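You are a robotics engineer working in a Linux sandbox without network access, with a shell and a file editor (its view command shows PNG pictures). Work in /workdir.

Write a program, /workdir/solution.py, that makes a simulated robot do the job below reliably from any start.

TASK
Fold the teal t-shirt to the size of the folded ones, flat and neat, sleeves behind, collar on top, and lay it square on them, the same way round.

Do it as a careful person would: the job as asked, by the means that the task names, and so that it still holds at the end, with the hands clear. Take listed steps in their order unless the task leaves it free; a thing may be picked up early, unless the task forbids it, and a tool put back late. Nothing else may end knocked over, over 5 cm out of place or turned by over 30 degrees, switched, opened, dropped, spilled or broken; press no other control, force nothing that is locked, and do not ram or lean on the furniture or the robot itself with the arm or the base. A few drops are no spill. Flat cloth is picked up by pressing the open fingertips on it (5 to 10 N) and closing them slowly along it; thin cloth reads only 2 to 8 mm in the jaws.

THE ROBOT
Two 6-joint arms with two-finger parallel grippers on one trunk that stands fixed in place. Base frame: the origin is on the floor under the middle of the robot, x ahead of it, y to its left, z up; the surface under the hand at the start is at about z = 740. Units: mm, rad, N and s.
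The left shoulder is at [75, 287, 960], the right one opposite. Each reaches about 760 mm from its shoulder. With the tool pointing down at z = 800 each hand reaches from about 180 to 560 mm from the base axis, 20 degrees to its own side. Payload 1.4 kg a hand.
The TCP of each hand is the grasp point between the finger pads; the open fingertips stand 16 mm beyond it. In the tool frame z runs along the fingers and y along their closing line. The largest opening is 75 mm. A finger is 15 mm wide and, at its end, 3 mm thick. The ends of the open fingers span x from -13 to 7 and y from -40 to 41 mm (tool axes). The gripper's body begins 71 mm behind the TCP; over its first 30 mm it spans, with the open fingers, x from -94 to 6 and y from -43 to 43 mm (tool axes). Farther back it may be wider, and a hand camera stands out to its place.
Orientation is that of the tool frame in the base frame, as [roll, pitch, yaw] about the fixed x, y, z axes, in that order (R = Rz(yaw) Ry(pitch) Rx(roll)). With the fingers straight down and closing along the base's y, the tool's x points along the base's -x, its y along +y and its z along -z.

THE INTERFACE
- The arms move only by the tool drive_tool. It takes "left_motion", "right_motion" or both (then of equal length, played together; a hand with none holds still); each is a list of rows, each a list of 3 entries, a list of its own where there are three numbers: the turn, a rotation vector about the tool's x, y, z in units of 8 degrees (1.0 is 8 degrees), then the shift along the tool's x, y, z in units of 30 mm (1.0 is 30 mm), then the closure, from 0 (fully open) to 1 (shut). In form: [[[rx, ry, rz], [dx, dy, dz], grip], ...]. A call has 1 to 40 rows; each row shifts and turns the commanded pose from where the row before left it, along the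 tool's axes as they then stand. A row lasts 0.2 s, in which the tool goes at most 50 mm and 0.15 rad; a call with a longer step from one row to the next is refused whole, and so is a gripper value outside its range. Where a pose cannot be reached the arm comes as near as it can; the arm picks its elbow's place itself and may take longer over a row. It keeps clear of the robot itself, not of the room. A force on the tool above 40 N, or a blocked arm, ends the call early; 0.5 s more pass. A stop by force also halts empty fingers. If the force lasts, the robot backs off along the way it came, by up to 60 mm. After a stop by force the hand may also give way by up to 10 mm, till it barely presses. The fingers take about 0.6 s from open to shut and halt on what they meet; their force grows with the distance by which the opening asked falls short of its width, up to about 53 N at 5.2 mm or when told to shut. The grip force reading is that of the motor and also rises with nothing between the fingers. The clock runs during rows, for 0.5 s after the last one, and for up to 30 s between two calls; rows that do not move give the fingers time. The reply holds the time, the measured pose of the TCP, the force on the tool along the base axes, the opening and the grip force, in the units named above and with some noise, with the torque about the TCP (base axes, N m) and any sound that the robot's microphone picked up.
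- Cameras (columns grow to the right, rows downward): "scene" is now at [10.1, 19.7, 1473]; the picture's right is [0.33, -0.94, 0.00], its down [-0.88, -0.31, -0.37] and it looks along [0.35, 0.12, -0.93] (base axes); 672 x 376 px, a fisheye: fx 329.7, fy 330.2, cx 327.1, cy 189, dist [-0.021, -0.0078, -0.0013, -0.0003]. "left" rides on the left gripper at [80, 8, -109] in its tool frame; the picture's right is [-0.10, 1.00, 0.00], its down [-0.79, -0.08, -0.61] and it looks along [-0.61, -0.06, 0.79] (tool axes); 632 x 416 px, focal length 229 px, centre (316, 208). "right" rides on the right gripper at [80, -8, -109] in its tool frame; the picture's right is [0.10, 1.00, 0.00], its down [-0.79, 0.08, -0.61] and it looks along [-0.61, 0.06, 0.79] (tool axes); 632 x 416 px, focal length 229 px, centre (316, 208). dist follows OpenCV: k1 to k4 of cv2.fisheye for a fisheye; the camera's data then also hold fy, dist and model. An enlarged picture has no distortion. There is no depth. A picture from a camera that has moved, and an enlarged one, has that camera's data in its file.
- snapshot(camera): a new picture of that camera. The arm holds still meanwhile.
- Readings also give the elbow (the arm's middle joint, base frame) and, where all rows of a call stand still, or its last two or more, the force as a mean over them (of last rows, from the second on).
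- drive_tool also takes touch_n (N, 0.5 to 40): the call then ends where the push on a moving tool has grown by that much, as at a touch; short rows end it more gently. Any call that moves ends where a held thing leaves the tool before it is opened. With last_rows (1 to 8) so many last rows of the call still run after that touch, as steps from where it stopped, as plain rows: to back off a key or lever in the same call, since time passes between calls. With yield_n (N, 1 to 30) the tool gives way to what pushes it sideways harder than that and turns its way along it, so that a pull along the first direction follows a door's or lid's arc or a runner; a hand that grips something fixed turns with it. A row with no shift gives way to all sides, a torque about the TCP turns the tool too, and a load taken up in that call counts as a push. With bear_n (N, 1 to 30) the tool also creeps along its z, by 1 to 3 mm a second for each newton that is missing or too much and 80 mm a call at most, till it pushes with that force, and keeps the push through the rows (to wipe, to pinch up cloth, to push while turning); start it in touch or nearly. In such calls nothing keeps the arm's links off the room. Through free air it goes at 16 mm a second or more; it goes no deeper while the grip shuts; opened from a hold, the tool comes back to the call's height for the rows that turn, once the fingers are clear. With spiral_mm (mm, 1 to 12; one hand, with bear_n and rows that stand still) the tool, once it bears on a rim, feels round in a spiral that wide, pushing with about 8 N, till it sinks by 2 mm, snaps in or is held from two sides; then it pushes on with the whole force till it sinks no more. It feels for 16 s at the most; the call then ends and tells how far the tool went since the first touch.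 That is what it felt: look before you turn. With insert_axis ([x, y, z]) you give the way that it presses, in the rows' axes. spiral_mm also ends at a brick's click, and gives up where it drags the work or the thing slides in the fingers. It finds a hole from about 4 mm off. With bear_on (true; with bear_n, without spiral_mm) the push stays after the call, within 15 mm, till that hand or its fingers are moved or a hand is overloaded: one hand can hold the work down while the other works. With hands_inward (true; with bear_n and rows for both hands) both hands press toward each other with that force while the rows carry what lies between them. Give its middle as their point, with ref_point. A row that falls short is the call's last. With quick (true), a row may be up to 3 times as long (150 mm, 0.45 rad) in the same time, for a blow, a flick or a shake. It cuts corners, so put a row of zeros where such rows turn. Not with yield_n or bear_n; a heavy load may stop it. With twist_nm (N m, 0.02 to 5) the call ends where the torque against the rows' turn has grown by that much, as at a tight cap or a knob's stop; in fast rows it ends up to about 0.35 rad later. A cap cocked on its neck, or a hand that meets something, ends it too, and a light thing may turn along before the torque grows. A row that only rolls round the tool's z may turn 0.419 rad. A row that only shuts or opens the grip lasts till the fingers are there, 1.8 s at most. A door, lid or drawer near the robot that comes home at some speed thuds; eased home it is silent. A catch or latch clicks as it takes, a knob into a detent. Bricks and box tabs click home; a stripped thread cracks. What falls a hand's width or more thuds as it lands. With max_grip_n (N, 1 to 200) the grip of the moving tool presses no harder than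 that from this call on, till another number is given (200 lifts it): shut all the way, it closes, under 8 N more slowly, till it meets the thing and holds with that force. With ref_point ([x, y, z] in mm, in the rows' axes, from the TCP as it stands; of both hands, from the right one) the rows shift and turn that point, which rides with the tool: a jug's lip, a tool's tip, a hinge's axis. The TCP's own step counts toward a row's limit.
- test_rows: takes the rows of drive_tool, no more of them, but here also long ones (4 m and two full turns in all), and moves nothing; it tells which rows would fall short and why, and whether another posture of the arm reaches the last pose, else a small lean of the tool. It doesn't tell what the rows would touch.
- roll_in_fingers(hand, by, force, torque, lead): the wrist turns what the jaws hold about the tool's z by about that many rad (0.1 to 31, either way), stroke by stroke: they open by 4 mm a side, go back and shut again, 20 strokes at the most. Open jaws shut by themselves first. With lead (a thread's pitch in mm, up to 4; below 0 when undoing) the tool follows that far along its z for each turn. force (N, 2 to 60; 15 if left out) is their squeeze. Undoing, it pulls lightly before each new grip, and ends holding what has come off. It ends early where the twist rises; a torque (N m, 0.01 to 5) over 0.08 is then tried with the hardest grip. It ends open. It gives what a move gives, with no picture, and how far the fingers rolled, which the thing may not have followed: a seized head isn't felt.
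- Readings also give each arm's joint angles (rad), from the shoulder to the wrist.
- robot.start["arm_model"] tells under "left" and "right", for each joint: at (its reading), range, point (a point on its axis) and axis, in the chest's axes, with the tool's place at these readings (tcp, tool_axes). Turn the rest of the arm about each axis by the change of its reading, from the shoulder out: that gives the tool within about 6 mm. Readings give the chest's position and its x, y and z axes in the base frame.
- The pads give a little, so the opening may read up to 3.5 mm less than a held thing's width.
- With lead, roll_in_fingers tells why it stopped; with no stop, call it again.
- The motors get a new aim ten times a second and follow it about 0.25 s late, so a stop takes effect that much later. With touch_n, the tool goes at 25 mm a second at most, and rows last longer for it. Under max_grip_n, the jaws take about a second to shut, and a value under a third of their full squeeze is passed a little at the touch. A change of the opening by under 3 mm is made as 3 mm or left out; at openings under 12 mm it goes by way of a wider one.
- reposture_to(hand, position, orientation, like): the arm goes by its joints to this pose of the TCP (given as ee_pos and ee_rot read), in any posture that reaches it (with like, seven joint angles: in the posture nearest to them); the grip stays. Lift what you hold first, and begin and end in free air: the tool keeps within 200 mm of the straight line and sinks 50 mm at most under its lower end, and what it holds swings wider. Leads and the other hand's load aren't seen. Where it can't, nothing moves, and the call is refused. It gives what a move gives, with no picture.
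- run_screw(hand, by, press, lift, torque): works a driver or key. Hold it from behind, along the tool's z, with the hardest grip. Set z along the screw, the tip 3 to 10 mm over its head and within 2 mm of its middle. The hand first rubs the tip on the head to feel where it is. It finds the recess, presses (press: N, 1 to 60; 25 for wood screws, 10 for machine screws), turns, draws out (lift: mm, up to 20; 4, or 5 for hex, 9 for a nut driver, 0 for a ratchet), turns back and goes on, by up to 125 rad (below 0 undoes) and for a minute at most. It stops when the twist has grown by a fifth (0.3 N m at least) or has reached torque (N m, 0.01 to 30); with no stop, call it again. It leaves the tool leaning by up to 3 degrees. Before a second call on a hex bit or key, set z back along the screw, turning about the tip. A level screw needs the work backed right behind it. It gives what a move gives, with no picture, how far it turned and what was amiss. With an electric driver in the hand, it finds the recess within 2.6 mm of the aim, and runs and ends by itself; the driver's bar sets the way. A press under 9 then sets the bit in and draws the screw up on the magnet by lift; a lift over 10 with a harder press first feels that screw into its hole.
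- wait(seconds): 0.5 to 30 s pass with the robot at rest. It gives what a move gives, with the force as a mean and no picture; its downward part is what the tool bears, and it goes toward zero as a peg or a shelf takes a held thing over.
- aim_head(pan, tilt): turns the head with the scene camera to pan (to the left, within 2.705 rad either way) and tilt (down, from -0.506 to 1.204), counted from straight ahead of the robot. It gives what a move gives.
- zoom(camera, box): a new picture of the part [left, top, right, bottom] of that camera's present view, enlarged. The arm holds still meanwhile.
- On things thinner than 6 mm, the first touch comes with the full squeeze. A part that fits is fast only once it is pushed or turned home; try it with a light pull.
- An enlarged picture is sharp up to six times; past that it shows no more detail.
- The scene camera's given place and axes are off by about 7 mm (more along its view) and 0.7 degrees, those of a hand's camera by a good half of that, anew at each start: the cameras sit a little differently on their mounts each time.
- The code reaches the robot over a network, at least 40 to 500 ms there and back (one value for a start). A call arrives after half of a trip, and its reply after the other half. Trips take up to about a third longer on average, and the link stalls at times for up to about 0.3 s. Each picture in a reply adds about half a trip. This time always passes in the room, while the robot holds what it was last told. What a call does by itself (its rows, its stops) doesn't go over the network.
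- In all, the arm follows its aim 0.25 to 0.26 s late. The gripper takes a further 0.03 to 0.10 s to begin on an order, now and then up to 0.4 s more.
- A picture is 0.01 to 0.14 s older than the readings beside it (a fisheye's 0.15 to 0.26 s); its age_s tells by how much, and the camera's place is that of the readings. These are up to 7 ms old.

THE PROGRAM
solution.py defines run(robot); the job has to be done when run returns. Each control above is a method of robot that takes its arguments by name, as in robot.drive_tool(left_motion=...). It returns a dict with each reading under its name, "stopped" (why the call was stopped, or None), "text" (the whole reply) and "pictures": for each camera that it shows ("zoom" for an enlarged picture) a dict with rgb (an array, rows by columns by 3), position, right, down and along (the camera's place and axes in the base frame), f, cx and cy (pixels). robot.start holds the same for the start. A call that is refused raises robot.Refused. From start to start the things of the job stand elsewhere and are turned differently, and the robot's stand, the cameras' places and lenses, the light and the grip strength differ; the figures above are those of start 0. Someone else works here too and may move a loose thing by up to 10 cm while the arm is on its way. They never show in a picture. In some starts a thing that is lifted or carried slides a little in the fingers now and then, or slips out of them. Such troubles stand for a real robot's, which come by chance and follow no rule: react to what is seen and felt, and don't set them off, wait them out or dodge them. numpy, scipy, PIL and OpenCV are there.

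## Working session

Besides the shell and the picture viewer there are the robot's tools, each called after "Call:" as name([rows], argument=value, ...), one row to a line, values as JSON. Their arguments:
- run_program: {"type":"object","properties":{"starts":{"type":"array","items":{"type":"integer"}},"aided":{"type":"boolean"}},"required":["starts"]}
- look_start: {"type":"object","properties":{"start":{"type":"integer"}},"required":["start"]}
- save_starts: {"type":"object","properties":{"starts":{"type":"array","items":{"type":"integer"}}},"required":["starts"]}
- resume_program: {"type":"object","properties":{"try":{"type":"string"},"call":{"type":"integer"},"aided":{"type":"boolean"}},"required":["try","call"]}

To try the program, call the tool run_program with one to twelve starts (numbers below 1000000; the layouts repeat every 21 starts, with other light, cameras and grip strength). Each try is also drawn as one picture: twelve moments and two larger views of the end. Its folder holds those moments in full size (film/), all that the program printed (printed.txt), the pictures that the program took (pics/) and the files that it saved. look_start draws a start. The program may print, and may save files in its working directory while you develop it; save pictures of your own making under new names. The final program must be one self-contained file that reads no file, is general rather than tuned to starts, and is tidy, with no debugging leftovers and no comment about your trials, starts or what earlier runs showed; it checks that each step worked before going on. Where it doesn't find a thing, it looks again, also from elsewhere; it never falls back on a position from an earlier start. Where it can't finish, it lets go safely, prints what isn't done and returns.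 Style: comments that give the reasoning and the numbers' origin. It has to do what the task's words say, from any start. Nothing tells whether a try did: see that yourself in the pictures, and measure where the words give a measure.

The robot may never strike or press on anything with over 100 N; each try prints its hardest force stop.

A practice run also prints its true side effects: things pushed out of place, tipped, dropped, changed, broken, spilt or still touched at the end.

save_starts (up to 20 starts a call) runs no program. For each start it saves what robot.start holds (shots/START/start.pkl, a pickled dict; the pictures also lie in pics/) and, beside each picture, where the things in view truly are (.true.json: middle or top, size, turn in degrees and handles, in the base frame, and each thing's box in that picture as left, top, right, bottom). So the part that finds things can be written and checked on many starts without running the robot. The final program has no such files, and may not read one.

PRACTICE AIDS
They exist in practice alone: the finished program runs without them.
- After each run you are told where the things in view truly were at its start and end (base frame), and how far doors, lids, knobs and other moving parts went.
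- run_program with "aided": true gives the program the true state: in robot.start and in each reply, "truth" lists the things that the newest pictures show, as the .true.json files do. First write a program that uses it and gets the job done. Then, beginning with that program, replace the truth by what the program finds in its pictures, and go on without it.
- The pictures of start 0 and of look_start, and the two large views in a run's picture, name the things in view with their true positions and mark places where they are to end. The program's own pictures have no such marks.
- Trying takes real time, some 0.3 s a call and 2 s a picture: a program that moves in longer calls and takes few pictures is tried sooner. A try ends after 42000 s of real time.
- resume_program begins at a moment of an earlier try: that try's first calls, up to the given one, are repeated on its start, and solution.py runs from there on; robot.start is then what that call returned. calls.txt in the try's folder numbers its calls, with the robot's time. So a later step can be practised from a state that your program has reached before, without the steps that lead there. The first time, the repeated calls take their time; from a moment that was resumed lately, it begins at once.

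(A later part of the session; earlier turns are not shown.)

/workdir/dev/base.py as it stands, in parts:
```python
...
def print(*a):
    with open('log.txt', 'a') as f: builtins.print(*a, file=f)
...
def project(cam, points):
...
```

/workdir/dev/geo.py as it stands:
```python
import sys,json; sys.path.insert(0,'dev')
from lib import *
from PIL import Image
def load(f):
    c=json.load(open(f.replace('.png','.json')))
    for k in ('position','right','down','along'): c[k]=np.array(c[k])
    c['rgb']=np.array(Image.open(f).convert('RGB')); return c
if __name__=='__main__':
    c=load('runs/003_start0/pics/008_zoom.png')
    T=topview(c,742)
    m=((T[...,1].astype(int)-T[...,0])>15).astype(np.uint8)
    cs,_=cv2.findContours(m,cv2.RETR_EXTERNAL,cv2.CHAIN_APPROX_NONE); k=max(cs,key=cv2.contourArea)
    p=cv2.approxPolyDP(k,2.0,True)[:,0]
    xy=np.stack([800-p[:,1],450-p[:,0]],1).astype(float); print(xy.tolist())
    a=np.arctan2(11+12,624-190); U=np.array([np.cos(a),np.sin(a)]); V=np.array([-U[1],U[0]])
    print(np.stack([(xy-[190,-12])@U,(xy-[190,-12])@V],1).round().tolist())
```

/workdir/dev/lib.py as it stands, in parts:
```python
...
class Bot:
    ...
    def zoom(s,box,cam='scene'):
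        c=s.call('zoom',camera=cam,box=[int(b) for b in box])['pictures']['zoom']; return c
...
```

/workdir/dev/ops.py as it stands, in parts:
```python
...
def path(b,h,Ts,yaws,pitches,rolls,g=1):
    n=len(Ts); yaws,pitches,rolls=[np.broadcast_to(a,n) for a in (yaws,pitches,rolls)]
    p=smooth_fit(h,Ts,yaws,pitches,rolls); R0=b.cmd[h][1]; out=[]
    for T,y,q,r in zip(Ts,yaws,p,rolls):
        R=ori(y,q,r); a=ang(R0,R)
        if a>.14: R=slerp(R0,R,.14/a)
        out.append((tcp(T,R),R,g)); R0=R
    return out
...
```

```bash
cd /workdir; cat dev/base.py
```

```text
import time
import cv2
import numpy as np
from scipy import ndimage
from scipy.optimize import least_squares, minimize
from scipy.spatial.transform import Rotation

import os, builtins
START = int(os.getcwd().rsplit('start', 1)[1]) if 'start' in os.getcwd() and os.getcwd()[-1].isdigit() else 0
def print(*a):
    with open('log.txt', 'a') as f: builtins.print(*a, file=f)
def say(*a):
    print(*a); builtins.print(*a)
np.set_printoptions(precision=1, suppress=True, linewidth=170)
HANDS = ('left', 'right')
SIDE = {'left': 1, 'right': -1}
UP = np.array([0., 0., 1.])
TABLE = 740.
CLOTH = 744.
TIP = 16.


FLIP = np.diag([-1., 1., -1.])


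class Trouble(Exception):
    pass


def attitude(yaw, pitch=0., roll=0.):
    return Rotation.from_euler('ZXY', [yaw, roll, -pitch], degrees=True).as_matrix() @ FLIP


def angles(R):
    yaw, roll, pitch = Rotation.from_matrix(R @ FLIP).as_euler('ZXY', degrees=True)
    return np.array([yaw, -pitch, roll])


def rotvec(R):
    return Rotation.from_matrix(R).as_rotvec()


def rotmat(v):
    return Rotation.from_rotvec(v).as_matrix()


class Frame:
    def __init__(self, origin, angle):
        self.origin, self.angle = np.array([origin[0], origin[1], 0.]), angle
        c, s = np.cos(np.radians(angle)), np.sin(np.radians(angle))
        self.u, self.v = np.array([c, s, 0.]), np.array([-s, c, 0.])

    def at(self, u, v, z=0.):
        return self.origin + u * self.u + v * self.v + z * UP

    def local(self, p):
        d = np.asarray(p)[..., :2] - self.origin[:2]
        return np.stack([d @ self.u[:2], d @ self.v[:2]], -1)


BASE = {'left': np.array([60., 300., 960.]), 'right': np.array([60., -300., 960.])}
UPPER, FORE = 264., 252.2
BODY = np.array([(x, y, z) for x in (6, -94) for y in (-43, 43) for z in (-71, -101, -130)]
                + [(x, y, z) for x in (65, 95) for y in (-22, 22) for z in (-95, -125)]
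                + [(-3, y, -35) for y in (-14, 14)], float)
PLATE_X, PLATE_Z = 167., 852.


def margins(hand, tip, R, floor):
    x, z = R[:, 0], R[:, 2]
    tcp = tip - TIP * z
    wrist = tcp - 166.3 * z - 44 * x - BASE[hand]
    out = np.array([wrist[0], wrist[1], 0.]) / np.hypot(wrist[0], wrist[1])
    dip = np.arctan2(z @ out, z[2]) % (2 * np.pi)
    r, h = wrist @ out - 74 * np.sin(dip) - 20, wrist[2] - 74 * np.cos(dip)
    span = np.hypot(r, h)
    elbow = np.arccos(np.clip((span ** 2 - UPPER ** 2 - FORE ** 2) / (2 * UPPER * FORE), -1, .995))
    shoulder = np.arctan2(r, h) - np.arctan2(FORE * np.sin(elbow), UPPER + FORE * np.cos(elbow))
    bend = dip - shoulder - elbow - np.arctan2(60, 245)
    x0 = np.cos(dip) * out - np.sin(dip) * UP
    roll = np.arctan2(np.cross(x0, x) @ z, x0 @ x)
    body = tcp + BODY @ R.T
    dx, dz = body[:, 0] - PLATE_X, body[:, 2] - PLATE_Z
    plate = np.where((dx > 0) & (dz > 0), np.hypot(dx, dz), np.maximum(dx, dz))
    return np.concatenate([[(UPPER + FORE - span - 16) / 200, 1.466 - abs(bend), 1.98 - abs(roll)],
                           (plate - 24) / 200, (body[:-2, 2] - floor) / 200])


def feasible(hand, tips, want, weights=(1, 1, 1), floor=750., guess=None, bias=None):
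    want, weights = np.radians(want), np.array(weights, float)
    shift, turn = bias or (np.zeros(3), np.eye(3))

    def room(d):
        R = attitude(*np.degrees(want + d))
        return np.concatenate([margins(hand, t - shift, turn.T @ R, floor) for t in tips])

    d = np.zeros(3)
    if room(d).min() < 0:
        d = minimize(lambda d: (weights * d * d).sum() / weights.max(), d if guess is None else np.radians(guess) - want, method='SLSQP',
                     constraints={'type': 'ineq', 'fun': room}, bounds=[(-1.5, 1.5)] * 3,
                     options={'maxiter': 80, 'ftol': 1e-8}).x
        if room(d).min() < -.01: print('  nosolve', hand, tips[0], np.degrees(d), room(d).argmin(), round(room(d).min(), 2))
    return np.degrees(want + d)


class Arms:
    def __init__(self, robot):
        self.robot, self.state = robot, robot.start
        self.aim = {h: self.reading(h) for h in HANDS}
        self.opening = {h: self.width(h) if self.state[h + '_finger_force'] < 8 else 0. for h in HANDS}
        self.bias = {h: (np.zeros(3), np.eye(3)) for h in HANDS}
        self.goal = dict(self.aim)
        self.n = 0; self.verbose = False

    def call(self, name, **args):
        reply = getattr(self.robot, name)(**args); self.n += 1
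        if 'left_ee_pos' in reply:
            self.state = reply
        return reply

    def width(self, h):
        return self.state[h + '_gripper_width']

    def reading(self, h):
        R = Rotation.from_euler('xyz', self.state[h + '_ee_rot']).as_matrix()
        return np.array(self.state[h + '_ee_pos']) + TIP * R[:, 2], R

    def actual(self, h):
        (tip, R), (shift, turn) = self.reading(h), self.bias[h]
        return tip + shift, turn @ R

    def planned(self, h):
        (tip, R), (shift, turn) = self.aim[h], self.bias[h]
        return tip + shift, turn @ R

    def show(self, tag, hs=HANDS):
        f = lambda v: ','.join(f'{x:.0f}' for x in v)
        o = f"[{self.n} t={self.state['clock']:.0f}] {tag}"
        for h in hs:
            T, R = self.actual(h); P, S = self.planned(h)
            o += f" | {h[0]} {f(T)} a{f(angles(R))} e{f(T-P)} r{f(np.degrees(rotvec(R@S.T)))} F{f(self.state[h+'_contact_force'])} w{self.width(h)}"
        print(o)

    def rows(self, paths, step, turn_step):
        """paths: hand -> [(tip, R, opening)]"""
        count = max(map(len, paths.values()))
        last = {h: self.aim[h] for h in paths}
        rows, poses = {h: [] for h in paths}, {h: [] for h in paths}
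        for k in range(count):
            nxt = {}
            for h, path in paths.items():
                tip, R, opening = path[min(k, len(path) - 1)]
                shift, turn = self.bias[h]
                nxt[h] = (tip - shift, turn.T @ R, self.opening[h] if opening is None else opening)
            parts = 1 + int(max(max(np.linalg.norm(nxt[h][0] - last[h][0]) / step,
                                    np.linalg.norm(rotvec(last[h][1].T @ nxt[h][1])) / turn_step) for h in paths))
            for h in paths:
                (T0, R0), (T1, R1, opening) = last[h], nxt[h]
                spin = rotvec(R0.T @ R1) / parts
                for j in range(1, parts + 1):
                    T, R = T0 + (T1 - T0) * j / parts, R0 @ rotmat(spin * j)
                    Tp, Rp = last[h]
                    shift = Rp.T @ (T - TIP * R[:, 2] - Tp + TIP * Rp[:, 2])
                    rows[h].append([(spin / np.radians(8)).tolist(), (shift / 30).tolist(), float(np.clip(1 - opening / 75, 0, 1))])
                    poses[h].append((T, R, opening))
                    last[h] = (T, R)
        return rows, poses

    def clear(self, paths):
        every = 1 + max(map(len, paths.values())) // 38
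        rows = self.rows({h: path[:-1:every] + path[-1:] for h, path in paths.items()}, 1000, 3)[0]
        text = self.call('test_rows', **{h + '_motion': rows[h] for h in paths})['text']
        if 'fall short' in text: print('   test:', text[:300])
        return 'would fall short' not in text

    def drive(self, paths, step=45., turn_step=.13, tag='', **options):
        rows, poses = self.rows(paths, step, turn_step)
        total = len(next(iter(rows.values())))
        for i in range(0, total, 40):
            reply = self.call('drive_tool', **{h + '_motion': rows[h][i:i + 40] for h in paths}, **options)
            short = bool(reply['stopped']) or 'out of reach' in reply['text']
            for h in paths:
                T, R, self.opening[h] = poses[h][min(i + 40, total) - 1]
                self.aim[h] = (T, R)
            std = ('clock', 'left_', 'right_', 'chest', 'head pan', 'left joints allow', 'right joints allow')
            ex = [l[:220] for l in reply['text'].split('\n') if not l.startswith(std + ('hardest', 'stops so'))]
            if self.verbose or ex: self.show(tag, list(paths))
            for e in ex: print('    !', e)
            if short or 'bear_n' in options:
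                for h in paths:
                    self.aim[h] = self.reading(h)
            if short:
                return False
        return True

    def settle(self, goals, tolerance=2.5, tries=2, axes=(1, 1, 1)):
        for _ in range(tries):
            paths = {}
            for h, (tip, R) in goals.items():
                (T, S), (Tp, Sp) = self.actual(h), self.planned(h)
                miss, skew = (tip - T) * axes, rotvec(R @ S.T)
                if np.linalg.norm(miss) > tolerance or np.linalg.norm(skew) > .02:
                    paths[h] = [(Tp + miss, rotmat(skew) @ Sp, None)]
            if not paths:
                return
            self.drive(paths, tag='settle')

    def track(self, paths, parts, tag=''):
        count = len(next(iter(paths.values())))
        ends = np.linspace(0, count, parts + 1).astype(int)
        lag = None
        for i, k in zip(ends, ends[1:]):
            new = {h: .8 * np.clip(self.planned(h)[0] - self.actual(h)[0], -25, 25) for h in paths}
            lag = lag or new
            self.must({h: [(T + lag[h] + (new[h] - lag[h]) * min(1, (j + 1) / 3), R, w) for j, (T, R, w) in enumerate(path[i:k])] for h, path in paths.items()}, tag=tag)
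            lag = new
            print('   track', tag, *[self.actual(h)[0] - path[k - 1][0] for h, path in paths.items()])

    def plan(self, ways, weights=(1, 1, 1), floor=750.):
        """ways: hand -> [(tip, (yaw, pitch, roll), opening)]"""
        paths = {}
        for h, way in ways.items():
            paths[h], guess = [], None
            for tip, want, opening in way:
                guess = feasible(h, [tip], want, weights, floor, guess, self.bias[h])
                paths[h].append((tip, attitude(*guess), opening))
        return paths

    def follow(self, ways, **options):
        return self.drive(self.plan(ways), **options)

    def travel(self, goals, tag='travel'):
        """goals: hand -> (tip, angles, opening); by an arc round the arm's own base"""
        ways = {}
        for h, (tip, want, opening) in goals.items():
            start, R = self.planned(h)
            first = angles(R)
            z0, z1 = (complex(*(p - BASE[h])[:2]) for p in (start, tip))
            way = []
            if abs(z1 - z0) > 70:
                high = [max(p[2], CRUISE) for p in (start, tip)]
                if start[2] < CRUISE - 20:
                    way.append((np.array([*start[:2], CRUISE]), first, None))
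                for t in np.linspace(0, 1, 2 + int(abs(z1 - z0) / 80))[1:]:
                    z = np.interp(t, (0, 1), np.abs([z0, z1])) * np.exp(1j * np.interp(t, (0, 1), np.angle([z0, z1])))
                    way.append((np.array([*(BASE[h][:2] + [z.real, z.imag]), np.interp(t, (0, 1), high)]), first + (np.array(want) - first) * t, opening))
            ways[h] = way
        paths = self.plan(ways)
        for h, (tip, want, opening) in goals.items():
            paths[h].append((tip, attitude(*feasible(h, [tip], want, bias=self.bias[h])), opening))
        self.must(paths, tag=tag)

    def must(self, paths, **options):
        if not self.drive(paths, **options):
            raise Trouble('a move was cut short ' + options.get('tag', ''))

    def park(self, hands=HANDS):
        self.travel({h: (*PARK[h], None) for h in hands}, tag='park')


CRUISE = 850.
PARK = {'left': (np.array([290., 440., 880.]), (0, 0, 0)), 'right': (np.array([270., -620., 880.]), (-30, 0, 0))}


def project(cam, points):
    d = np.asarray(points, float) - cam['position']
    x, y, z = d @ cam['right'], d @ cam['down'], d @ cam['along']
    if cam.get('model') == 'fisheye':
        r = np.hypot(x, y) + 1e-9
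        t, k = np.arctan2(r, z), cam['dist']
        t = t * (1 + k[0] * t ** 2 + k[1] * t ** 4 + k[2] * t ** 6 + k[3] * t ** 8)
        return np.stack([cam['cx'] + cam['f'] * t * x / r, cam['cy'] + cam['fy'] * t * y / r], -1)
    return np.stack([cam['cx'] + cam['f'] * x / z, cam['cy'] + cam['f'] * y / z], -1)


MAP_X, MAP_Y = np.arange(100., 900.), np.arange(-750., 650.)


def top_view(cam, z):
    X, Y = np.meshgrid(MAP_X, MAP_Y, indexing='ij')
    uv = project(cam, np.stack([X, Y, np.full_like(X, z)], -1)).astype(np.float32)
    return cv2.remap(cam['rgb'], uv[..., 0], uv[..., 1], cv2.INTER_LINEAR)


def square(n):
    return np.ones((n, n), np.uint8)


def segment(rgb):
    """Returns the teal mask and where nothing dark hides its border."""
    f = cv2.GaussianBlur(rgb, (3, 3), 0).astype(np.float32)
    red, cool = f[..., 0], (f[..., 1] + f[..., 2]) / 2
    table = red > .75 * np.percentile(red[red > 0], 90)
    mask = cool > 1.36 * np.median(cool[table] / red[table]) * red + 3
    dark = ~mask & (red < .42 * np.median(red[table]))
    dark = cv2.dilate(cv2.erode(dark.astype(np.uint8), square(7)), square(21))
    return cv2.morphologyEx(mask.astype(np.uint8), cv2.MORPH_OPEN, square(3)), dark == 0


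def yellow_spots(rgb):
    yellow = cv2.morphologyEx((rgb[..., 2] < .52 * rgb[..., 0]).astype(np.uint8), cv2.MORPH_OPEN, square(5))
    _, _, stats, centres = cv2.connectedComponentsWithStats(yellow)
    area = stats[:, cv2.CC_STAT_AREA]
    return np.array([centres[k] for k in np.argsort(-area) if 220 < area[k] < 6000]).reshape(-1, 2)


class Outline:
    def __init__(self, cam, z, thick=2.):
        self.heights, self.view = (z - thick / 2, z + thick / 2), top_view(cam, z)
        mask, clear = segment(self.view)
        mask = cv2.morphologyEx(mask, cv2.MORPH_CLOSE, square(5))
        rim = max(cv2.findContours(mask, cv2.RETR_EXTERNAL, cv2.CHAIN_APPROX_NONE)[0], key=cv2.contourArea)
        self.mask = cv2.drawContours(np.zeros_like(mask), [rim], 0, 1, -1)
        rim = rim[:, 0]
        self.points = np.stack([MAP_X[rim[:, 1]], MAP_Y[rim[:, 0]]], 1)
        self.clear = clear[rim[:, 1], rim[:, 0]]
        self.field = ndimage.gaussian_filter(cv2.distanceTransform(1 - self.mask, cv2.DIST_L2, 5) - cv2.distanceTransform(self.mask, cv2.DIST_L2, 5), 1.5)
        spots = yellow_spots(top_view(cam, self.heights[1]))[:, ::-1] + [MAP_X[0], MAP_Y[0]]
        self.sun = spots[self.distance(spots) < -40][:1]

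    def distance(self, p):
        return ndimage.map_coordinates(self.field, [p[..., 0] - MAP_X[0], p[..., 1] - MAP_Y[0]], order=1, mode='nearest')


def sightlines(cam, p):
    rays = cam['along'] + np.outer((p[:, 0] - cam['cx']) / cam['f'], cam['right']) + np.outer((p[:, 1] - cam['cy']) / cam['f'], cam['down'])
    return rays / np.linalg.norm(rays, axis=1)[:, None]


def register(cam, tip, outline, prior):
    mask, clear = segment(cam['rgb'])
    rims = [k[:, 0] for k in cv2.findContours(mask, cv2.RETR_EXTERNAL, cv2.CHAIN_APPROX_NONE)[0] if cv2.contourArea(k) > 200]
    if not rims:
        return None
    p = np.vstack(rims)
    p = p[clear[p[:, 1], p[:, 0]] & (p.min(1) > 2) & (p[:, 0] < mask.shape[1] - 3) & (p[:, 1] < mask.shape[0] - 3)][::3]
    rays = sightlines(cam, p)

    def hits(x, rays, z):
        turn = rotmat(x[3:])
        eye, r = tip + turn @ (cam['position'] - tip) + x[:3], rays @ turn.T
        reach = (z - eye[2]) / np.minimum(r[:, 2], -.05)
        return eye + r * reach[:, None], reach, -r[:, 2]

    def gaps(x):
        return np.minimum(*(outline.distance(hits(x, rays, z)[0]) for z in outline.heights))

    x = np.concatenate([prior[0], rotvec(prior[1])])
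    ground, reach, steep = hits(x, rays, outline.heights[0])
    use = (ground[:, 0] > 205) & (steep > .15)
    rays, sigma = rays[use], (.7 + (reach / cam['f'] + np.ptp(outline.heights) / 8) / np.maximum(steep, .1))[use]
    if len(rays) < 30:
        return None
    spots = sightlines(cam, yellow_spots(cam['rgb']))
    sun = [ray for ray in spots for p in outline.sun if np.linalg.norm(hits(x, ray[None], outline.heights[1])[0][0, :2] - p) < 60][:1]

    def mark(x):
        return ((hits(x, np.array(sun), outline.heights[1])[0][:, :2] - outline.sun) / [1.5, 7]).ravel() if sun else []

    spread, expect = np.array([15, 15, 5, .05, .05, .05]), np.array([0, 0, 3, 0, 0, 0])
    share = np.sqrt(40 / max(len(rays), 120))
    for scale in (30, 10, 3, 1.5, 1):
        weight = share / sigma / np.hypot(1, gaps(x) / sigma / scale)
        fit = least_squares(lambda x: np.concatenate([gaps(x) * weight, mark(x), (x - expect) / spread]), x,
                            x_scale=spread, jac='3-point', max_nfev=15)
        x = fit.x
    miss = np.median(abs(gaps(x) / sigma))
    sd = np.sqrt(np.diag(np.linalg.inv(fit.jac.T @ fit.jac)))
    print(f'   reg d{x[:3]} r{np.degrees(x[3:])} miss {miss:.2f} n{len(rays)} sd{sd[:3]}{np.degrees(sd[3:])} sun{mark(x)}')
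    return (x[:3], rotmat(x[3:])), miss


PILE_TOP = 782.


def find_pile(cam):
    view = top_view(cam, PILE_TOP - 9)
    f = cv2.GaussianBlur(view, (5, 5), 0).astype(np.float32) + 1
    red, blue = f[..., 0], f[..., 2]
    table = red > .75 * np.percentile(red[red > 5], 90)
    pale = (blue / red > 1.11 * np.median((blue / red)[table])) & (red > .55 * np.median(red[table]))
    pale = cv2.morphologyEx(cv2.morphologyEx(pale.astype(np.uint8), cv2.MORPH_CLOSE, square(5)), cv2.MORPH_OPEN, square(15))
    best = None
    for rim in cv2.findContours(pale, cv2.RETR_EXTERNAL, cv2.CHAIN_APPROX_NONE)[0]:
        p = np.stack([MAP_X[rim[:, 0, 1]], MAP_Y[rim[:, 0, 0]]], 1)
        centre, size, angle = cv2.minAreaRect(p.astype(np.float32))
        fill = cv2.contourArea(rim) / (size[0] * size[1] + 1)
        if 150 < min(size) and max(size) < 290 and fill > .8 and (best is None or fill > best[0]):
            f = Frame(centre, (angle + 45) % 90 - 45)
            best = fill, f, np.ptp(f.local(p), axis=0)
    return best, view, pale
```

```bash
cd /workdir; cat dev/job.py; cat dev/x6.py
```

```text
class Job:
    span = (-360, 440); depth = (190, 780)
    widths = []

    def __init__(self, robot):
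        self.arms = Arms(robot)
        self.scene = None

    def look(self, z=743., thick=2.):
        a = self.arms
        uv = project(self.scene, [(x, y, z) for x in self.depth for y in self.span])
        lo, hi = np.maximum(uv.min(0), 0), np.minimum(uv.max(0), [671, 375])
        cam = a.call('zoom', camera='scene', box=[int(k) for k in (*lo, *hi)])['pictures']['zoom']
        self.shirt = Outline(cam, z, thick)
        return self.shirt

    def see_pile(self):
        self.scene = self.arms.call('snapshot', camera='scene')['pictures']['scene']
        found = find_pile(self.scene)[0]
        if found is None:
            raise Trouble('no pile')
        _, pile, size = found
        self.pile = Frame(pile.origin, pile.angle - 1.5)
        print('  pile', self.pile.origin, round(self.pile.angle, 1), size)
        return self.pile

    def sight(self, h):
        a = self.arms
        cam = a.call('snapshot', camera=h)['pictures'][h]
        found = register(cam, a.reading(h)[0], self.shirt, a.bias[h])
        if found and found[1] < 1:
            a.bias[h] = found[0]
            return True
        return False

    def pinch(self, spots, width=40., force=8., rows=12, z=CLOTH, tries=3):
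        "spots: hand -> (point, attitude, way further onto the cloth); gives where the hands landed"
        a = self.arms
        todo, landed = list(spots), {}
        for h in todo:
            a.bias[h] = (a.bias[h][0] * [1, 1, 0], np.eye(3))
        for attempt in range(tries):
            tips = {h: np.array([*spots[h][0][:2], z]) + 5 * attempt * spots[h][2] for h in todo}
            pose = lambda h, high, level: feasible(h, [tips[h] + high * UP], spots[h][1], (5, 1, level), bias=a.bias[h])
            a.travel({h: (tips[h] + 55 * UP, pose(h, 55, 3), width) for h in todo}, tag='over')
            for h in todo:
                self.sight(h)
            low = {h: attitude(*pose(h, 14, 30)) for h in todo}
            low = {h: (tips[h] + 14 * UP - 8 * R[:, 2] * [1, 1, 0], R) for h, R in low.items()}
            a.must({h: [(T, R, width)] for h, (T, R) in low.items()}, step=20, tag='near')
            a.settle(low, axes=(1, 1, 0))
            a.must({h: [(*a.planned(h), width)] * 6 for h in todo}, bear_n=force + attempt, tag='bear')
            for h in todo:
                landed[h] = a.actual(h)[0]
                print('   landed', h, a.actual(h)[0] - tips[h], angles(a.actual(h)[1]), angles(low[h][1]))
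            for _ in range(4):
                now = max(a.width(h) for h in todo)
                steps = np.linspace(now, 0, int(now / width * rows) + 2)[1:]
                if a.drive({h: [(*a.planned(h), w) for w in (*steps, 0, 0)] for h in todo}, bear_n=force + attempt, tag='pinch'):
                    break
            a.show('PINCH', todo); print('   crept', *[a.actual(h)[0] - landed[h] for h in todo])
            self.widths += [a.width(h) for h in todo]
            for h in todo:
                a.bias[h] = (a.bias[h][0] + UP * (z - a.actual(h)[0][2]), a.bias[h][1])
            todo = [h for h in todo if not 1.5 < a.width(h) < 12]
            if not todo:
                return landed
            a.must({h: [(a.planned(h)[0] + UP * d, a.planned(h)[1], w) for d, w in ((8, 0), (16, width), (30, width))] for h in todo}, tag='again')
        raise Trouble('no hold')

    def edge_frame(self, side):
        """frame with origin at the middle of the hem, along the side seam of that side; and the sleeve tip"""
        p = self.shirt.points
        corner = p[np.argmax(p @ [-1, side])]
        seam = p[(p[:, 0] > corner[0] + 15) & (p[:, 0] < corner[0] + 200) & (abs(p[:, 1] - corner[1]) < 70)]
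        dx, dy, x, y = cv2.fitLine(seam.astype(np.float32), cv2.DIST_HUBER, 0, .01, .01).ravel()
        f = Frame((x, y), np.degrees(np.arctan(dy / dx)))
        f = Frame(f.at(f.local(corner)[0], -side * 166), f.angle)
        uv = f.local(p)
        tip = uv[side * uv[:, 1] > (side * uv[:, 1]).max() - 3].mean(0)
        print('  frame', f.origin, round(f.angle, 1), 'tip', tip, 'top', uv[:, 0].max().round())
        return f, tip

    def profile(self, f, us=(20, 120, 220, 320, 400)):
        uv = f.local(self.shirt.points)
        return f'u {uv[:, 0].min():.0f} {uv[:, 0].max():.0f} v ' + ' '.join(f'{uv[abs(uv[:, 0] - u) < 4, 1].min():.0f}:{uv[abs(uv[:, 0] - u) < 4, 1].max():.0f}' for u in us if (abs(uv[:, 0] - u) < 4).any())

    def hold_edge(self, side, f, near, far, z):
        a = self.arms
        own, cross = HANDS[::side]
        spot = lambda u, v: (f.at(u, side * v), (f.angle, 0, 0), -side * f.v)
        landed = self.pinch({cross: spot(*near)}, z=z)
        tip, R = a.planned(cross)
        a.must(a.plan({cross: [(tip + 14 * UP * t, angles(R) + ((f.angle, -10, side * 35) - angles(R)) * t, 0) for t in (.25, .5, .75, 1)]}), tag='lean')
        landed.update(self.pinch({own: spot(*far)}, z=z))
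        return {h: f.local(landed[h]) * [1, side] for h in HANDS}

    def swing(self, side, to, arc_of, sweep, sink):
        """drags the held points to the start of arc_of, carries them along it and lets go with a sweep"""
        a = self.arms
        own, cross = HANDS[::side]
        y0 = {h: angles(a.planned(h)[1]) for h in HANDS}; p0 = {h: a.planned(h)[0] for h in HANDS}
        inward = -side * to.v
        for lean, pitch in ((35, -10), (35, 0), (45, 0), (28, 0)):
            want = {own: np.array([to.angle, 0, 0]), cross: np.array([to.angle, pitch, side * lean])}
            first = {h: arc_of(h, 0) for h in HANDS}
            n = int(max(np.linalg.norm(first[own] - p0[own]) / 14, 6))
            drag, arc, away = ({h: [] for h in HANDS} for _ in range(3))
            for h in HANDS:
                for t in np.linspace(0, 1, n + 1)[1:]:
                    drag[h].append((p0[h] + (first[h] - p0[h]) * [t, t, min(1, 3 * t)], y0[h] + (want[h] - y0[h]) * min(1, n * t / 6), 0))
                arc[h] = [(arc_of(h, k), want[h], 0) for k in np.linspace(0, 1, 21)[1:]]
                for t in (0, *np.linspace(.1, 1, 7)):
                    away[h].append((arc[h][-1][0] + inward * sweep * t - UP * t * sink, want[h], 30))
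                for t in (.5, 1):
                    away[h].append((arc[h][-1][0] + inward * sweep + UP * t * 45, want[h], 30))
            drag, arc, away = a.plan(drag), a.plan(arc), a.plan(away)
            if a.clear({h: drag[h] + arc[h] + away[h] for h in HANDS}):
                break
        print('  lean', lean, pitch)
        a.must(drag, tag='drag'); a.settle({h: drag[h][-1][:2] for h in HANDS}, tries=1, tolerance=6); a.show('drag')
        a.must(arc, tag='fold'); a.settle({h: arc[h][-1][:2] for h in HANDS}, tries=1); a.show('fold')
        print('   goal', *[arc[h][-1][0] for h in HANDS])
        away = {h: [(T + a.planned(h)[0] - arc[h][-1][0], R, w) for T, R, w in away[h]] for h in HANDS}
        for i, k in ((0, 1), (1, 8), (8, 10)):
            a.drive({h: away[h][i:k] for h in HANDS}, tag='away')
        a.park()

    def fold_side(self, side, crease=81., high=35):
        f, tip = self.edge_frame(side)
        own, cross = HANDS[::side]
        uv = self.hold_edge(side, f, (38, 166 - 8), (tip[0] - 8, abs(tip[1]) - 15), CLOTH)
        for h in HANDS:
            uv[h][1] -= 18
        r = {own: uv[own][1] - crease - 14, cross: max(uv[cross][1] - crease - 4, 8)}
        to = Frame((f.origin[0], side * max(side * f.origin[1] + 20, -50)), f.angle)
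        def arc_of(h, k):
            k = .1 + .9 * k
            return to.at(uv[h][0], side * (uv[h][1] - r[h] * (1 - np.cos(np.pi * k))), CLOTH + 18 + (high - 18) * k + (.85 * r[h] + 8) * np.sin(np.pi * k))
        self.swing(side, to, arc_of, 70, 13)
        return to

    def roll_over(self, side, far=380., high=50, sweep=50, sink=12, short=25, lift=70):
        f, _ = self.edge_frame(-side)
        p = f.local(self.shirt.points)
        near, far = ((u, (side * p[abs(p[:, 0] - u) < 8, 1]).max() - 8) for u in (45, far))
        print('  crease', near[1] + 8, far[1] + 8)
        uv = self.hold_edge(side, f, near, far, CLOTH + 2)
        to = Frame((max(f.origin[0], 210), 15 if side > 0 else -20), 0)
        def arc_of(h, k):
            c = uv[h][1] + 8
            top = c + 65
            t0, t1 = np.arcsin(lift / top), np.pi - np.arcsin(high / top)
            t = t0 + (t1 - t0) * k
            return to.at(uv[h][0], side * np.interp(-np.cos(t), (-np.cos(t0), -np.cos(t1)), (154 + c, short - c)), CLOTH + top * np.sin(t))
        self.swing(side, to, arc_of, sweep, sink)
        return to

    def press_slide(self, spots, z, shift, force, turn=0.):
        a = self.arms
        a.travel({h: (np.array([*p[:2], z + 40]), (yaw, 0, 0), 75) for h, (p, yaw) in spots.items()})
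        low = a.plan({h: [(np.array([*p[:2], z + 12]), (yaw, 0, 0), 75)] for h, (p, yaw) in spots.items()}, (1, 1, 10))
        a.must(low, step=20, tag='low')
        a.must({h: [(*a.planned(h), 75)] * 6 for h in spots}, bear_n=force, tag='press'); a.show('press', list(spots))
        ts = np.linspace(0, 1, 2 + int(max(np.linalg.norm(shift) / 9, abs(turn) / 2)))[1:]
        a.drive(a.plan({h: [(a.planned(h)[0] + shift * t, (yaw + turn * t, 0, 0), 75) for t in ts] for h, (p, yaw) in spots.items()}, (1, 1, 10)), bear_n=force, tag='slide'); a.show('slid', list(spots))
        a.drive({h: [(a.planned(h)[0] + 45 * UP, a.planned(h)[1], 75)] for h in spots}, step=20)
        a.park(list(spots))

    def strip_frame(self):
        p = self.shirt.points
        (x, y), _, angle = cv2.minAreaRect(p.astype(np.float32))
        f = Frame((x, y), (angle + 45) % 90 - 45)
        for _ in range(2):
            uv = f.local(p); us = np.linspace(uv[:, 0].min() + 30, uv[:, 0].max() - 60, 12)
            lo = np.array([uv[abs(uv[:, 0] - u) < 5, 1].min() for u in us]); hi = np.array([uv[abs(uv[:, 0] - u) < 5, 1].max() for u in us])
            k, c = np.polyfit(us, (lo + hi) / 2, 1)
            f = Frame(f.at(0, c), f.angle + np.degrees(k))
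        uv = f.local(p)
        f = Frame(f.at(np.median(uv[(abs(uv[:, 1]) < 70) & (uv[:, 0] < 0), 0]), 0), f.angle)
        return f, f.local(p)[:, 0].max(), (hi - lo)[0]

    def draw_near(self):
        f, _ = self.edge_frame(1)
        if f.origin[0] < 235:
            return
        y = int(f.origin[1] - MAP_Y[0]); hem = int(self.shirt.points[:, 0].min() - MAP_X[0])
        line = np.median(self.shirt.view[:hem - 8, y - 150:y + 150].astype(float), axis=1)
        other = np.flatnonzero(abs(line / line[-1] - 1).max(1) > .15)
        edge = MAP_X[other.max(initial=0)]
        pull = min(MAP_X[hem] - edge - 4, f.origin[0] - 200)
        print('  table edge', edge, 'pull', round(pull))
        if pull > 22:
            self.press_slide({h: (f.at(35, SIDE[h] * 95), 0) for h in HANDS}, CLOTH, np.array([-pull, 0, 0]), 7)
            self.look()

    def fetch_pile(self, goal):
        for _ in range(4):
            pile = self.see_pile()
            shift, turn = goal.origin - pile.origin, goal.angle - pile.angle
            far = np.linalg.norm(shift)
            if far < 22 and abs(turn) < 7:
                return
            print('  shift', shift, round(turn))
            if far < 4 * abs(turn):
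                shift, turn = shift + [70, -30, 0], turn / 2
            self.press_slide({'right': (pile.origin + [max(0, 300 - pile.origin[0]), 0, 0], pile.angle)}, PILE_TOP, shift * (1 + 10 / np.linalg.norm(shift)), 9, turn * 1.15)
        self.see_pile()

    def see_packet(self):
        x, y, _ = self.pile.origin
        self.span, self.depth = (y - 190, y + 190), (x - 190, x + 190)
        self.look(795)
        uv = self.pile.local(self.shirt.points)
        sides = lambda lo, hi: np.array([k(uv[(lo < uv[:, 0]) & (uv[:, 0] < hi), 1]) for k in (np.min, np.max)])
        m = dict(top=uv[:, 0].max(), bottom=uv[abs(uv[:, 1]) < 40, 0].min(), far=sides(35, 95), mid=sides(-35, 35), near=sides(-85, -45), sun=self.pile.local(self.shirt.sun))
        print('  packet', *[f'{k} {np.round(v)}' for k, v in m.items()])
        return m

    def lay(self, top_len=238., inset=22., over=12., spread=4., width=50., tilt=35., end_u=-88., end_z=24., lean=22., hang=45., last=27., again=1):
        a, pile = self.arms, self.pile
        f, length, wide = self.strip_frame()
        waist = length - top_len
        p = f.local(self.shirt.points); row = p[abs(p[:, 0] - waist) < 8, 1]
        edge = {'left': row.max(), 'right': row.min()}
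        print('  strip', f.origin, round(f.angle, 1), self.profile(f), 'sun', f.local(self.shirt.sun))
        landed = self.pinch({h: (f.at(waist, edge[h] - SIDE[h] * inset), (f.angle - SIDE[h] * 90, lean, 0), -SIDE[h] * f.v) for h in HANDS}, z=CLOTH + 3, width=width, rows=14)
        p0 = {h: a.planned(h)[0] for h in HANDS}; half = np.linalg.norm(p0['left'] - p0['right']) / 2
        apart = np.linalg.norm(landed['left'] - landed['right']) / 2 + spread
        mid = (p0['left'] + p0['right']) / 2
        offset = f.local((landed['left'] + landed['right']) / 2)[1] - (edge['left'] + edge['right']) / 2
        def paths(steps):
            return a.plan({h: [(Frame(c, angle).at(0, SIDE[h] * gap, c[2]), (angle - SIDE[h] * 90, lean, SIDE[h] * tilt), 0) for c, angle, gap, lean, tilt in steps] for h in HANDS}, weights=(1, 1, .1))
        top = PILE_TOP + top_len - width / 2 + 15
        far, near = pile.at(114 + over, offset, top), pile.at(end_u, offset, PILE_TOP + end_z)
        up = [(mid + UP * (top - mid[2]) * t, f.angle, np.interp(t, (0, .3), (half, apart)), np.interp(t, (0, .5), (lean, hang)), tilt * t) for t in np.linspace(0, 1, 18)[1:]]
        a.track(paths(up), 1, 'up')
        above, angle = up[-1][:2]
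        for attempt in range(3):
            n = 2 + int(np.linalg.norm(far - above) / 14)
            a.track(paths([(above + (far - above) * t, angle + (pile.angle - angle) * t, apart, hang, tilt) for t in np.linspace(0, 1, n + 1)[1:]]), 1 + (n > 8), 'carry'); a.show('far')
            low = far - 20 * UP
            down = paths([(low + (near - low) * [t + .25 * t * (1 - t), t + .25 * t * (1 - t), t - .25 * t * (1 - t)], pile.angle, apart, np.interp(t, (.45, 1), (hang, last)), tilt) for t in np.linspace(0, 1, 22)])
            a.track(down, 2, 'down'); a.settle({h: down[h][-1][:2] for h in HANDS}, tries=1, tolerance=5); a.show('laid')
            m = self.see_packet()
            e_far, e_near = np.array([m['top'] - 122, m['far'].mean()]), np.array([0, m['near'].mean()])
            if attempt == 2 or attempt >= again and max(abs(e_far).max(), abs(e_near).max()) < 9:
                break
            above, angle = far, pile.angle
            a.track({h: down[h][::-1] + [(down[h][0][0] + 20 * UP, *down[h][0][1:])] for h in HANDS}, 2, 'back')
            far, near = far - pile.at(*e_far) + pile.origin, near - pile.at(*e_near) + pile.origin
        a.drive({h: [(*a.planned(h), w) for w in (10, 20, 28)] for h in HANDS}, tag='open')
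        away = {}
        for h in HANDS:
            tip, R = a.planned(h)
            away[h] = [(tip + t * (SIDE[h] * 35 * pile.v + 30 * UP), angles(R), 28) for t in (.25, .5, .75, 1)]
            away[h].append((away[h][-1][0] + 40 * UP, angles(R), 28))
        a.drive(a.plan(away, weights=(1, 1, .1)), tag='off')
        a.park()

    def push(self, way, distance, turn):
        """way: direction in the pile's axes"""
        a, h, pile = self.arms, 'right', self.pile
        yaw, pitch, roll, opening, lead = {(0, -1): (90, -24, 0, 75, 95 + 14), (0, 1): (90, 24, 0, 75, 95 + 8), (-1, 0): (0, -10, 0, 40, 114 + 16), (1, 0): (90, 0, -18, 0, 114)}[way]
        def pose(s):
            f = Frame(pile.origin, pile.angle + turn * np.clip(s / distance, 0, 1))
            half = Frame(pile.origin, (pile.angle + f.angle) / 2)
            tip = half.at(*np.multiply(way, s), TABLE + 11) - lead * (f.at(*way) - f.origin)
            return tip, (f.angle + yaw, pitch, roll), opening
        a.bias[h] = (a.bias[h][0], np.eye(3))
        start, want, _ = pose(-35)
        a.travel({h: (start + 70 * UP, want, opening)})
        a.must(a.plan({h: [(start + 8 * UP, want, opening)]}, (10, 1, 3)), step=20, tag='beside')
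        a.drive({h: [(*a.planned(h), opening)] * 5}, bear_n=5, tag='table'); a.show('table', [h])
        a.bias[h] = (a.bias[h][0] + UP * (TABLE - a.actual(h)[0][2]), a.bias[h][1])
        path = a.plan({h: [pose(s) for s in np.linspace(-35, distance, 2 + int(distance / 9))]}, (10, 1, 3))
        a.must(path, tag='push'); a.show('pushed', [h]); print('   goal', path[h][-1][0])
        a.settle({h: path[h][-1][:2]}, tolerance=6, tries=1, axes=(1, 1, 0))
        back = a.planned(h)[0] - 30 * (pile.at(*way) - pile.origin)
        a.must(a.plan({h: [(back + z * UP, pose(distance)[1], opening) for z in (5, 70)]}), step=25, tag='off')
        a.park([h])
        return pose(distance)

    def return_pile(self, home):
        shape = self.pile.local(self.shirt.points[::8])
        for _ in range(4):
            u, v = self.pile.local(home.origin)
            print('  return', round(u), round(v), round(home.angle - self.pile.angle))
            if np.hypot(u, v) < 24:
                return True
            way, distance = ((0, int(np.sign(v))), abs(v)) if abs(v) > 20 or abs(v) > abs(u) else ((int(np.sign(u)), 0), abs(u))
            turn = np.clip(home.angle - self.pile.angle, -distance / 14, distance / 14) * (way[1] != 0)
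            self.push(way, distance, turn)
            guess = self.pile = Frame(self.pile.at(*np.multiply(way, distance)), self.pile.angle + turn)
            self.see_packet()
            def gaps(x):
                f = Frame(x, x[2])
                p = f.origin[:2] + shape @ [f.u[:2], f.v[:2]]
                return self.shirt.distance(p) * (p[:, 0] > 215)
            x = least_squares(gaps, [*guess.origin[:2], guess.angle], loss='soft_l1', diff_step=1e-3).x
            self.pile = Frame(x, x[2]); print('  pile now', x, 'miss', x - [*guess.origin[:2], guess.angle], 'fit', np.mean(abs(gaps(x))).round(1))
        return False


def run(robot):
    t0 = time.time(); j = Job(robot); a = j.arms
    k, layout = divmod(START, 21)
    try:
        a.call('aim_head', pan=0., tilt=1.1); a.park(); j.see_pile(); j.look()
        j.draw_near()
        p = j.shirt.points; near = p[p[:, 0] < p[:, 0].min() + 120]
        side = -1 if near[:, 1].min() + near[:, 1].max() > 26 else 1
        to = j.fold_side(side); j.look(745, 6); print(j.profile(to)); j.span = (-330, 330)
        to = j.roll_over(side); j.look(747, 10); print('roll', side, j.profile(to))
        home = j.see_pile()
        j.fetch_pile(Frame((np.clip(home.origin[0], 375, 405), j.shirt.points[:, 1].min() - 120), -2))
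        j.lay(**[dict(), dict(inset=28, lean=26, hang=50, last=30)][k % 2]); j.see_packet()
        j.return_pile(home)
    except Trouble as e:
        say('TROUBLE', e)
    say('real', round(time.time() - t0), j.widths)
```

```bash
cd /workdir; cat dev/ends.py dev/sheet.py dev/packets.py dev/lay.py; ls runs | tail -30; ls runs/022_start39 runs/022_start39/pics; python3 dev/lay.py
```

```text
import sys,glob,os; sys.path.insert(0,'dev')
from geo import load,project
import numpy as np, cv2
# usage: ends.py run cols scale which z half : crops centred on the teal blob
run,cols,sc=sys.argv[1],int(sys.argv[2]),float(sys.argv[3]); which=eval(sys.argv[4]); z=float(sys.argv[5]); hx,hy=eval(sys.argv[6])
ims=[]
for d in sorted(glob.glob(f'runs/{run}*'),key=lambda d:(d[5:8],int(''.join(c for c in d.split('start')[1].split('_')[0] if c.isdigit())))):
    fs=sorted(glob.glob(d+'/pics/*zoom.png'))
    for w in which:
        if not -len(fs)<=w<len(fs): continue
        c=load(fs[w])
        def tv(x0,x1,y0,y1,sc):
            X,Y=np.meshgrid(np.arange(x1,x0,-1/sc),np.arange(y1,y0,-1/sc),indexing='ij')
            uv=project(c,np.stack([X,Y,X*0+z],-1)).astype(np.float32)
            return cv2.remap(c['rgb'],uv[...,0],uv[...,1],cv2.INTER_LINEAR),X,Y
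        im,X,Y=tv(150,800,-750,500,.3); m=im[...,1].astype(int)+im[...,2]>2.4*im[...,0]+10
        x,y=round(X[m].mean()),round(Y[m].mean())
        im=tv(x-hx,x+hx,y-hy,y+hy,sc)[0][:int(2*hx*sc)-1,:int(2*hy*sc)-1]; im=np.ascontiguousarray((255*(im/255.)**.75).astype(np.uint8))
        cv2.putText(im,d[5:].replace('start','')+'/'+os.path.basename(fs[w])[:3],(3,14),0,.45,(255,0,0),1); ims.append(im)
while len(ims)%cols: ims.append(ims[0]*0)
S=np.vstack([np.hstack(ims[i:i+cols]) for i in range(0,len(ims),cols)]); cv2.imwrite('pics/sheet.png',S[...,::-1]); print(S.shape)
import sys,glob,os
from PIL import Image, ImageDraw
# usage: sheet.py w cols glob...
w,cols=int(sys.argv[1]),int(sys.argv[2])
files=[f for g in sys.argv[3:] for f in sorted(glob.glob('runs/'+g+'.png')) if '/000_' not in f]
ims=[Image.open(f).convert('RGB') for f in files]
ims=[i.resize((w,int(i.height*w/i.width)),Image.LANCZOS) for i in ims]
rows=[ims[i:i+cols] for i in range(0,len(ims),cols)]
W=Image.new('RGB',(w*min(cols,len(ims)),sum(max(i.height for i in r) for r in rows))); y=0;k=0
D=ImageDraw.Draw(W)
for r in rows:
    for j,i in enumerate(r):
        W.paste(i,(j*w,y)); D.text((j*w+3,y+3),'/'.join(files[k].split('/')[1::2])[:-4],fill=(255,255,0)); k+=1
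    y+=max(i.height for i in r)
W.save('pics/sheet.png'); print(len(files),W.size)
import sys,glob,os,re; sys.path.insert(0,'dev')
from geo import load,project
import numpy as np, cv2
# packets.py run first count scale : the zooms from index `first` (counted after the strip's), one row of tries per column
run,first,count,sc=sys.argv[1],int(sys.argv[2]),int(sys.argv[3]),float(sys.argv[4]); cols=[]; H=int(300*sc)
for d in sorted(glob.glob(f'runs/{run}*'),key=lambda d:(d[5:8],int(d.split('start')[1].split('_')[0]))):
    fs=[f for f in sorted(glob.glob(d+'/pics/*zoom.png'))]
    k=[i for i,f in enumerate(fs) if abs(load(f)['along'][1]+.3)<.2 and load(f)['along'][1]<-.17]
    if not k: continue
    fs=fs[k[0]:]; col=[]
    for w in range(first,first+count):
        if not -len(fs)<=w<len(fs): col.append(np.zeros((H,H,3),np.uint8)); continue
        c=load(fs[w])
        def tv(x0,x1,y0,y1,sc):
            X,Y=np.meshgrid(np.arange(x1,x0,-1/sc),np.arange(y1,y0,-1/sc),indexing='ij')
            uv=project(c,np.stack([X,Y,X*0+795],-1)).astype(np.float32)
            return cv2.remap(c['rgb'],uv[...,0],uv[...,1],cv2.INTER_LINEAR),X,Y
        im,X,Y=tv(150,800,-750,100,.3); m=im[...,1].astype(int)+im[...,2]>2.4*im[...,0]+10
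        x,y=round(X[m].mean()),round(Y[m].mean())
        im=cv2.resize(tv(x-150,x+150,y-150,y+150,sc)[0],(H,H)); im=np.ascontiguousarray((255*(im/255.)**.75).astype(np.uint8))
        cv2.putText(im,d[9:].replace('start','')+'/'+os.path.basename(fs[w])[:3],(3,14),0,.45,(255,0,0),1); col.append(im)
    cols.append(np.vstack(col))
n=int(sys.argv[5]) if len(sys.argv)>5 else len(cols)
while len(cols)%n: cols.append(cols[0]*0)
S=np.vstack([np.hstack(cols[i:i+n]) for i in range(0,len(cols),n)]); cv2.imwrite('pics/sheet.png',S[...,::-1]); print(S.shape)
import json,numpy as np
L={}
for s in range(20):
    T={t['name']:t for t in json.load(open(f'/workdir/shots/{s}/pics/000_scene.true.json'))['things']}
    c=np.array(T['teal t-shirt']['own_corners'])[:,:2]; o=(c[0]+c[1])/2; d=(c[2]+c[3])/2-o
    w=T['folded white t-shirt']; L[s]=(o,np.degrees(np.arctan2(d[1],d[0])),np.array(w['centre'][:2]),(w['yaw']+45)%90-45)
if __name__=='__main__':
  for s,(o,a,p,b) in L.items():
    u=np.array([np.cos(np.radians(b)),np.sin(np.radians(b))]); v=np.array([-u[1],u[0]])
    FL=p+114*u+72*v; NL=p-100*u+72*v; NR=p-100*u-72*v; FR=p+114*u-72*v
    print(s,o.round(),round(a,1),'pile',p,b,'rFL',round(np.linalg.norm(FL-[60,300])),'rFR',round(np.linalg.norm(FR-[60,-300])),'NL',NL.round(),round(np.linalg.norm(NL-[60,300])),'NR',NR.round(),'leftedge',round(max((p+114*u+95*v)[1],(p-114*u+95*v)[1])))
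019_start59
019_start9
020_start116
020_start24
020_start35
020_start43
020_start49
020_start61
020_start65
020_start73
020_start75
020_start8
020_start84
020_start97
021_start116
021_start73
021_start75
021_start8
022_start115
022_start126
022_start139
022_start26
022_start29
022_start39
022_start45
022_start48
022_start56
022_start57
022_start64
022_start70
runs/022_start39:
calls.txt
film
film.png
log.txt
pics
printed.txt
solution.py

runs/022_start39/pics:
000_left.json
000_left.png
000_right.json
000_right.png
000_scene.json
000_scene.png
004_scene.json
004_scene.png
005_zoom.json
005_zoom.png
008_right.json
008_right.png
018_left.json
018_left.png
039_zoom.json
039_zoom.png
042_right.json
042_right.png
054_left.json
054_left.png
073_zoom.json
073_zoom.png
074_scene.json
074_scene.png
075_scene.json
075_scene.png
083_scene.json
083_scene.png
085_left.json
085_left.png
086_right.json
086_right.png
101_zoom.json
101_zoom.png
110_zoom.json
110_zoom.png
115_zoom.json
115_zoom.png
123_zoom.json
123_zoom.png
131_zoom.json
131_zoom.png
140_zoom.json
140_zoom.png
0 [190. -12.] 3.0 pile [ 336. -409.] 17.0 rFL 708 rFR 431 NL [ 219. -369.] 688 NR [ 261. -507.] leftedge -285
1 [190.  38.] 3.0 pile [ 289. -291.] -3.0 rFL 629 rFR 346 NL [ 193. -214.] 531 NR [ 185. -358.] leftedge -190
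2 [190. -12.] 3.0 pile [ 340. -376.] -18.0 rFL 763 rFR 408 NL [ 267. -277.] 613 NR [ 223. -414.] leftedge -250
3 [216. -22.] 2.9 pile [ 410. -454.] 14.0 rFL 792 rFR 517 NL [ 296. -408.] 746 NR [ 330. -548.] leftedge -334
4 [272.  90.] 6.8 pile [ 415. -307.] -3.0 rFL 718 rFR 473 NL [ 319. -230.] 590 NR [ 311. -374.] leftedge -206
5 [190. -62.] 3.0 pile [ 306. -453.] 15.0 rFL 736 rFR 422 NL [ 191. -409.] 721 NR [ 228. -548.] leftedge -332
6 [190. -12.] 3.0 pile [ 353. -408.] -15.0 rFL 790 rFR 437 NL [ 275. -313.] 649 NR [ 238. -452.] leftedge -287
7 [296. 120.] 3.1 pile [ 458. -290.] -13.0 rFL 757 rFR 500 NL [ 377. -197.] 590 NR [ 344. -338.] leftedge -172
8 [290.  38.] 3.1 pile [ 478. -333.] 18.0 rFL 731 rFR 553 NL [ 361. -295.] 667 NR [ 405. -432.] leftedge -207
9 [290.  38.] 3.1 pile [ 481. -329.] -13.0 rFL 801 rFR 531 NL [ 400. -236.] 635 NR [ 367. -377.] leftedge -211
10 [276.  94.] 8.0 pile [ 467. -352.] 2.0 rFL 775 rFR 537 NL [ 365. -284.] 658 NR [ 370. -427.] leftedge -253
11 [220.  52.] -0.8 pile [ 337. -369.] -8.0 rFL 732 rFR 411 NL [ 248. -284.] 613 NR [ 228. -426.] leftedge -259
12 [190.  38.] 3.0 pile [ 409. -367.] 9.0 rFL 733 rFR 488 NL [ 299. -312.] 657 NR [ 321. -454.] leftedge -255
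13 [190.  88.] 3.0 pile [ 276. -231.] 2.0 rFL 561 rFR 332 NL [ 174. -163.] 476 NR [ 179. -306.] leftedge -132
14 [180.  50.] 0.8 pile [ 304. -371.] -12.0 rFL 726 rFR 378 NL [ 221. -280.] 602 NR [ 191. -421.] leftedge -254
15 [234. -61.] 2.5 pile [ 362. -482.] 13.0 rFL 793 rFR 485 NL [ 248. -434.] 758 NR [ 281. -575.] leftedge -364
16 [240. -12.] 3.0 pile [ 381. -400.] 5.0 rFL 752 rFR 470 NL [ 275. -337.] 672 NR [ 288. -480.] leftedge -295
17 [240.  88.] 3.0 pile [ 372. -275.] -9.0 rFL 680 rFR 418 NL [ 284. -188.] 537 NR [ 262. -330.] leftedge -163
18 [190. -12.] 3.0 pile [ 287. -370.] -4.0 rFL 698 rFR 368 NL [ 192. -291.] 606 NR [ 182. -435.] leftedge -267
19 [186. -69.] 4.6 pile [ 324. -491.] 11.0 rFL 787 rFR 458 NL [ 212. -439.] 755 NR [ 240. -581.] leftedge -376
```

View /workdir/start0/pics/000_scene.png

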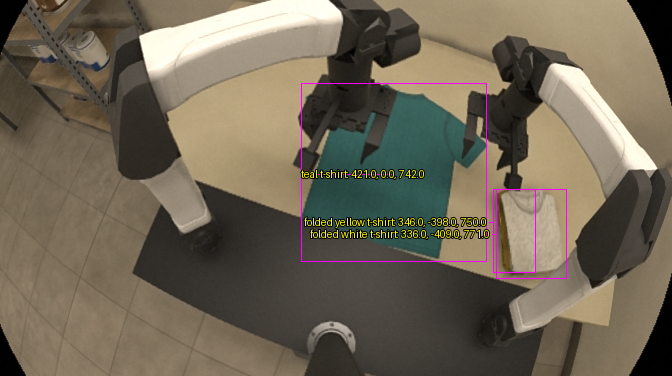

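```bash
cd /workdir; cat > dev/packets.py <<'EOF'
import sys,glob,os,re; sys.path.insert(0,'dev')
from geo import load,project
import numpy as np, cv2
# packets.py run first count scale ncols : the zooms taken after the last hand picture, one column per try
run,first,count,sc=sys.argv[1],int(sys.argv[2]),int(sys.argv[3]),float(sys.argv[4]); cols=[]; H=int(300*sc)
for d in sorted(glob.glob(f'runs/{run}*'),key=lambda d:(d[5:8],int(d.split('start')[1].split('_')[0]))):
    last=max(int(os.path.basename(f)[:3]) for f in glob.glob(d+'/pics/*left.png'))
    fs=[f for f in sorted(glob.glob(d+'/pics/*zoom.png')) if int(os.path.basename(f)[:3])>last]; col=[]
    if not fs: continue
    for w in range(first,first+count):
        if not -len(fs)<=w<len(fs): col.append(np.zeros((H,H,3),np.uint8)); continue
        c=load(fs[w])
        def tv(x0,x1,y0,y1,sc):
            X,Y=np.meshgrid(np.arange(x1,x0,-1/sc),np.arange(y1,y0,-1/sc),indexing='ij')
            uv=project(c,np.stack([X,Y,X*0+795],-1)).astype(np.float32)
            return cv2.remap(c['rgb'],uv[...,0],uv[...,1],cv2.INTER_LINEAR),X,Y
        im,X,Y=tv(150,800,-750,100,.3); m=im[...,1].astype(int)+im[...,2]>2.4*im[...,0]+10
        x,y=round(X[m].mean()),round(Y[m].mean())
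        im=cv2.resize(tv(x-150,x+150,y-150,y+150,sc)[0],(H,H)); im=np.ascontiguousarray((255*(im/255.)**.7).astype(np.uint8))
        cv2.putText(im,d[9:].replace('start','')+'/'+os.path.basename(fs[w])[:3],(3,14),0,.45,(255,0,0),1); col.append(im)
    cols.append(np.vstack(col))
n=int(sys.argv[5]) if len(sys.argv)>5 else len(cols)
while len(cols)%n: cols.append(cols[0]*0)
S=np.vstack([np.hstack(cols[i:i+n]) for i in range(0,len(cols),n)]); cv2.imwrite('pics/sheet.png',S[...,::-1]); print(S.shape)
EOF
python3 dev/packets.py 022 0 4 0.75 9
```

```text
(1800, 2025, 3)
```

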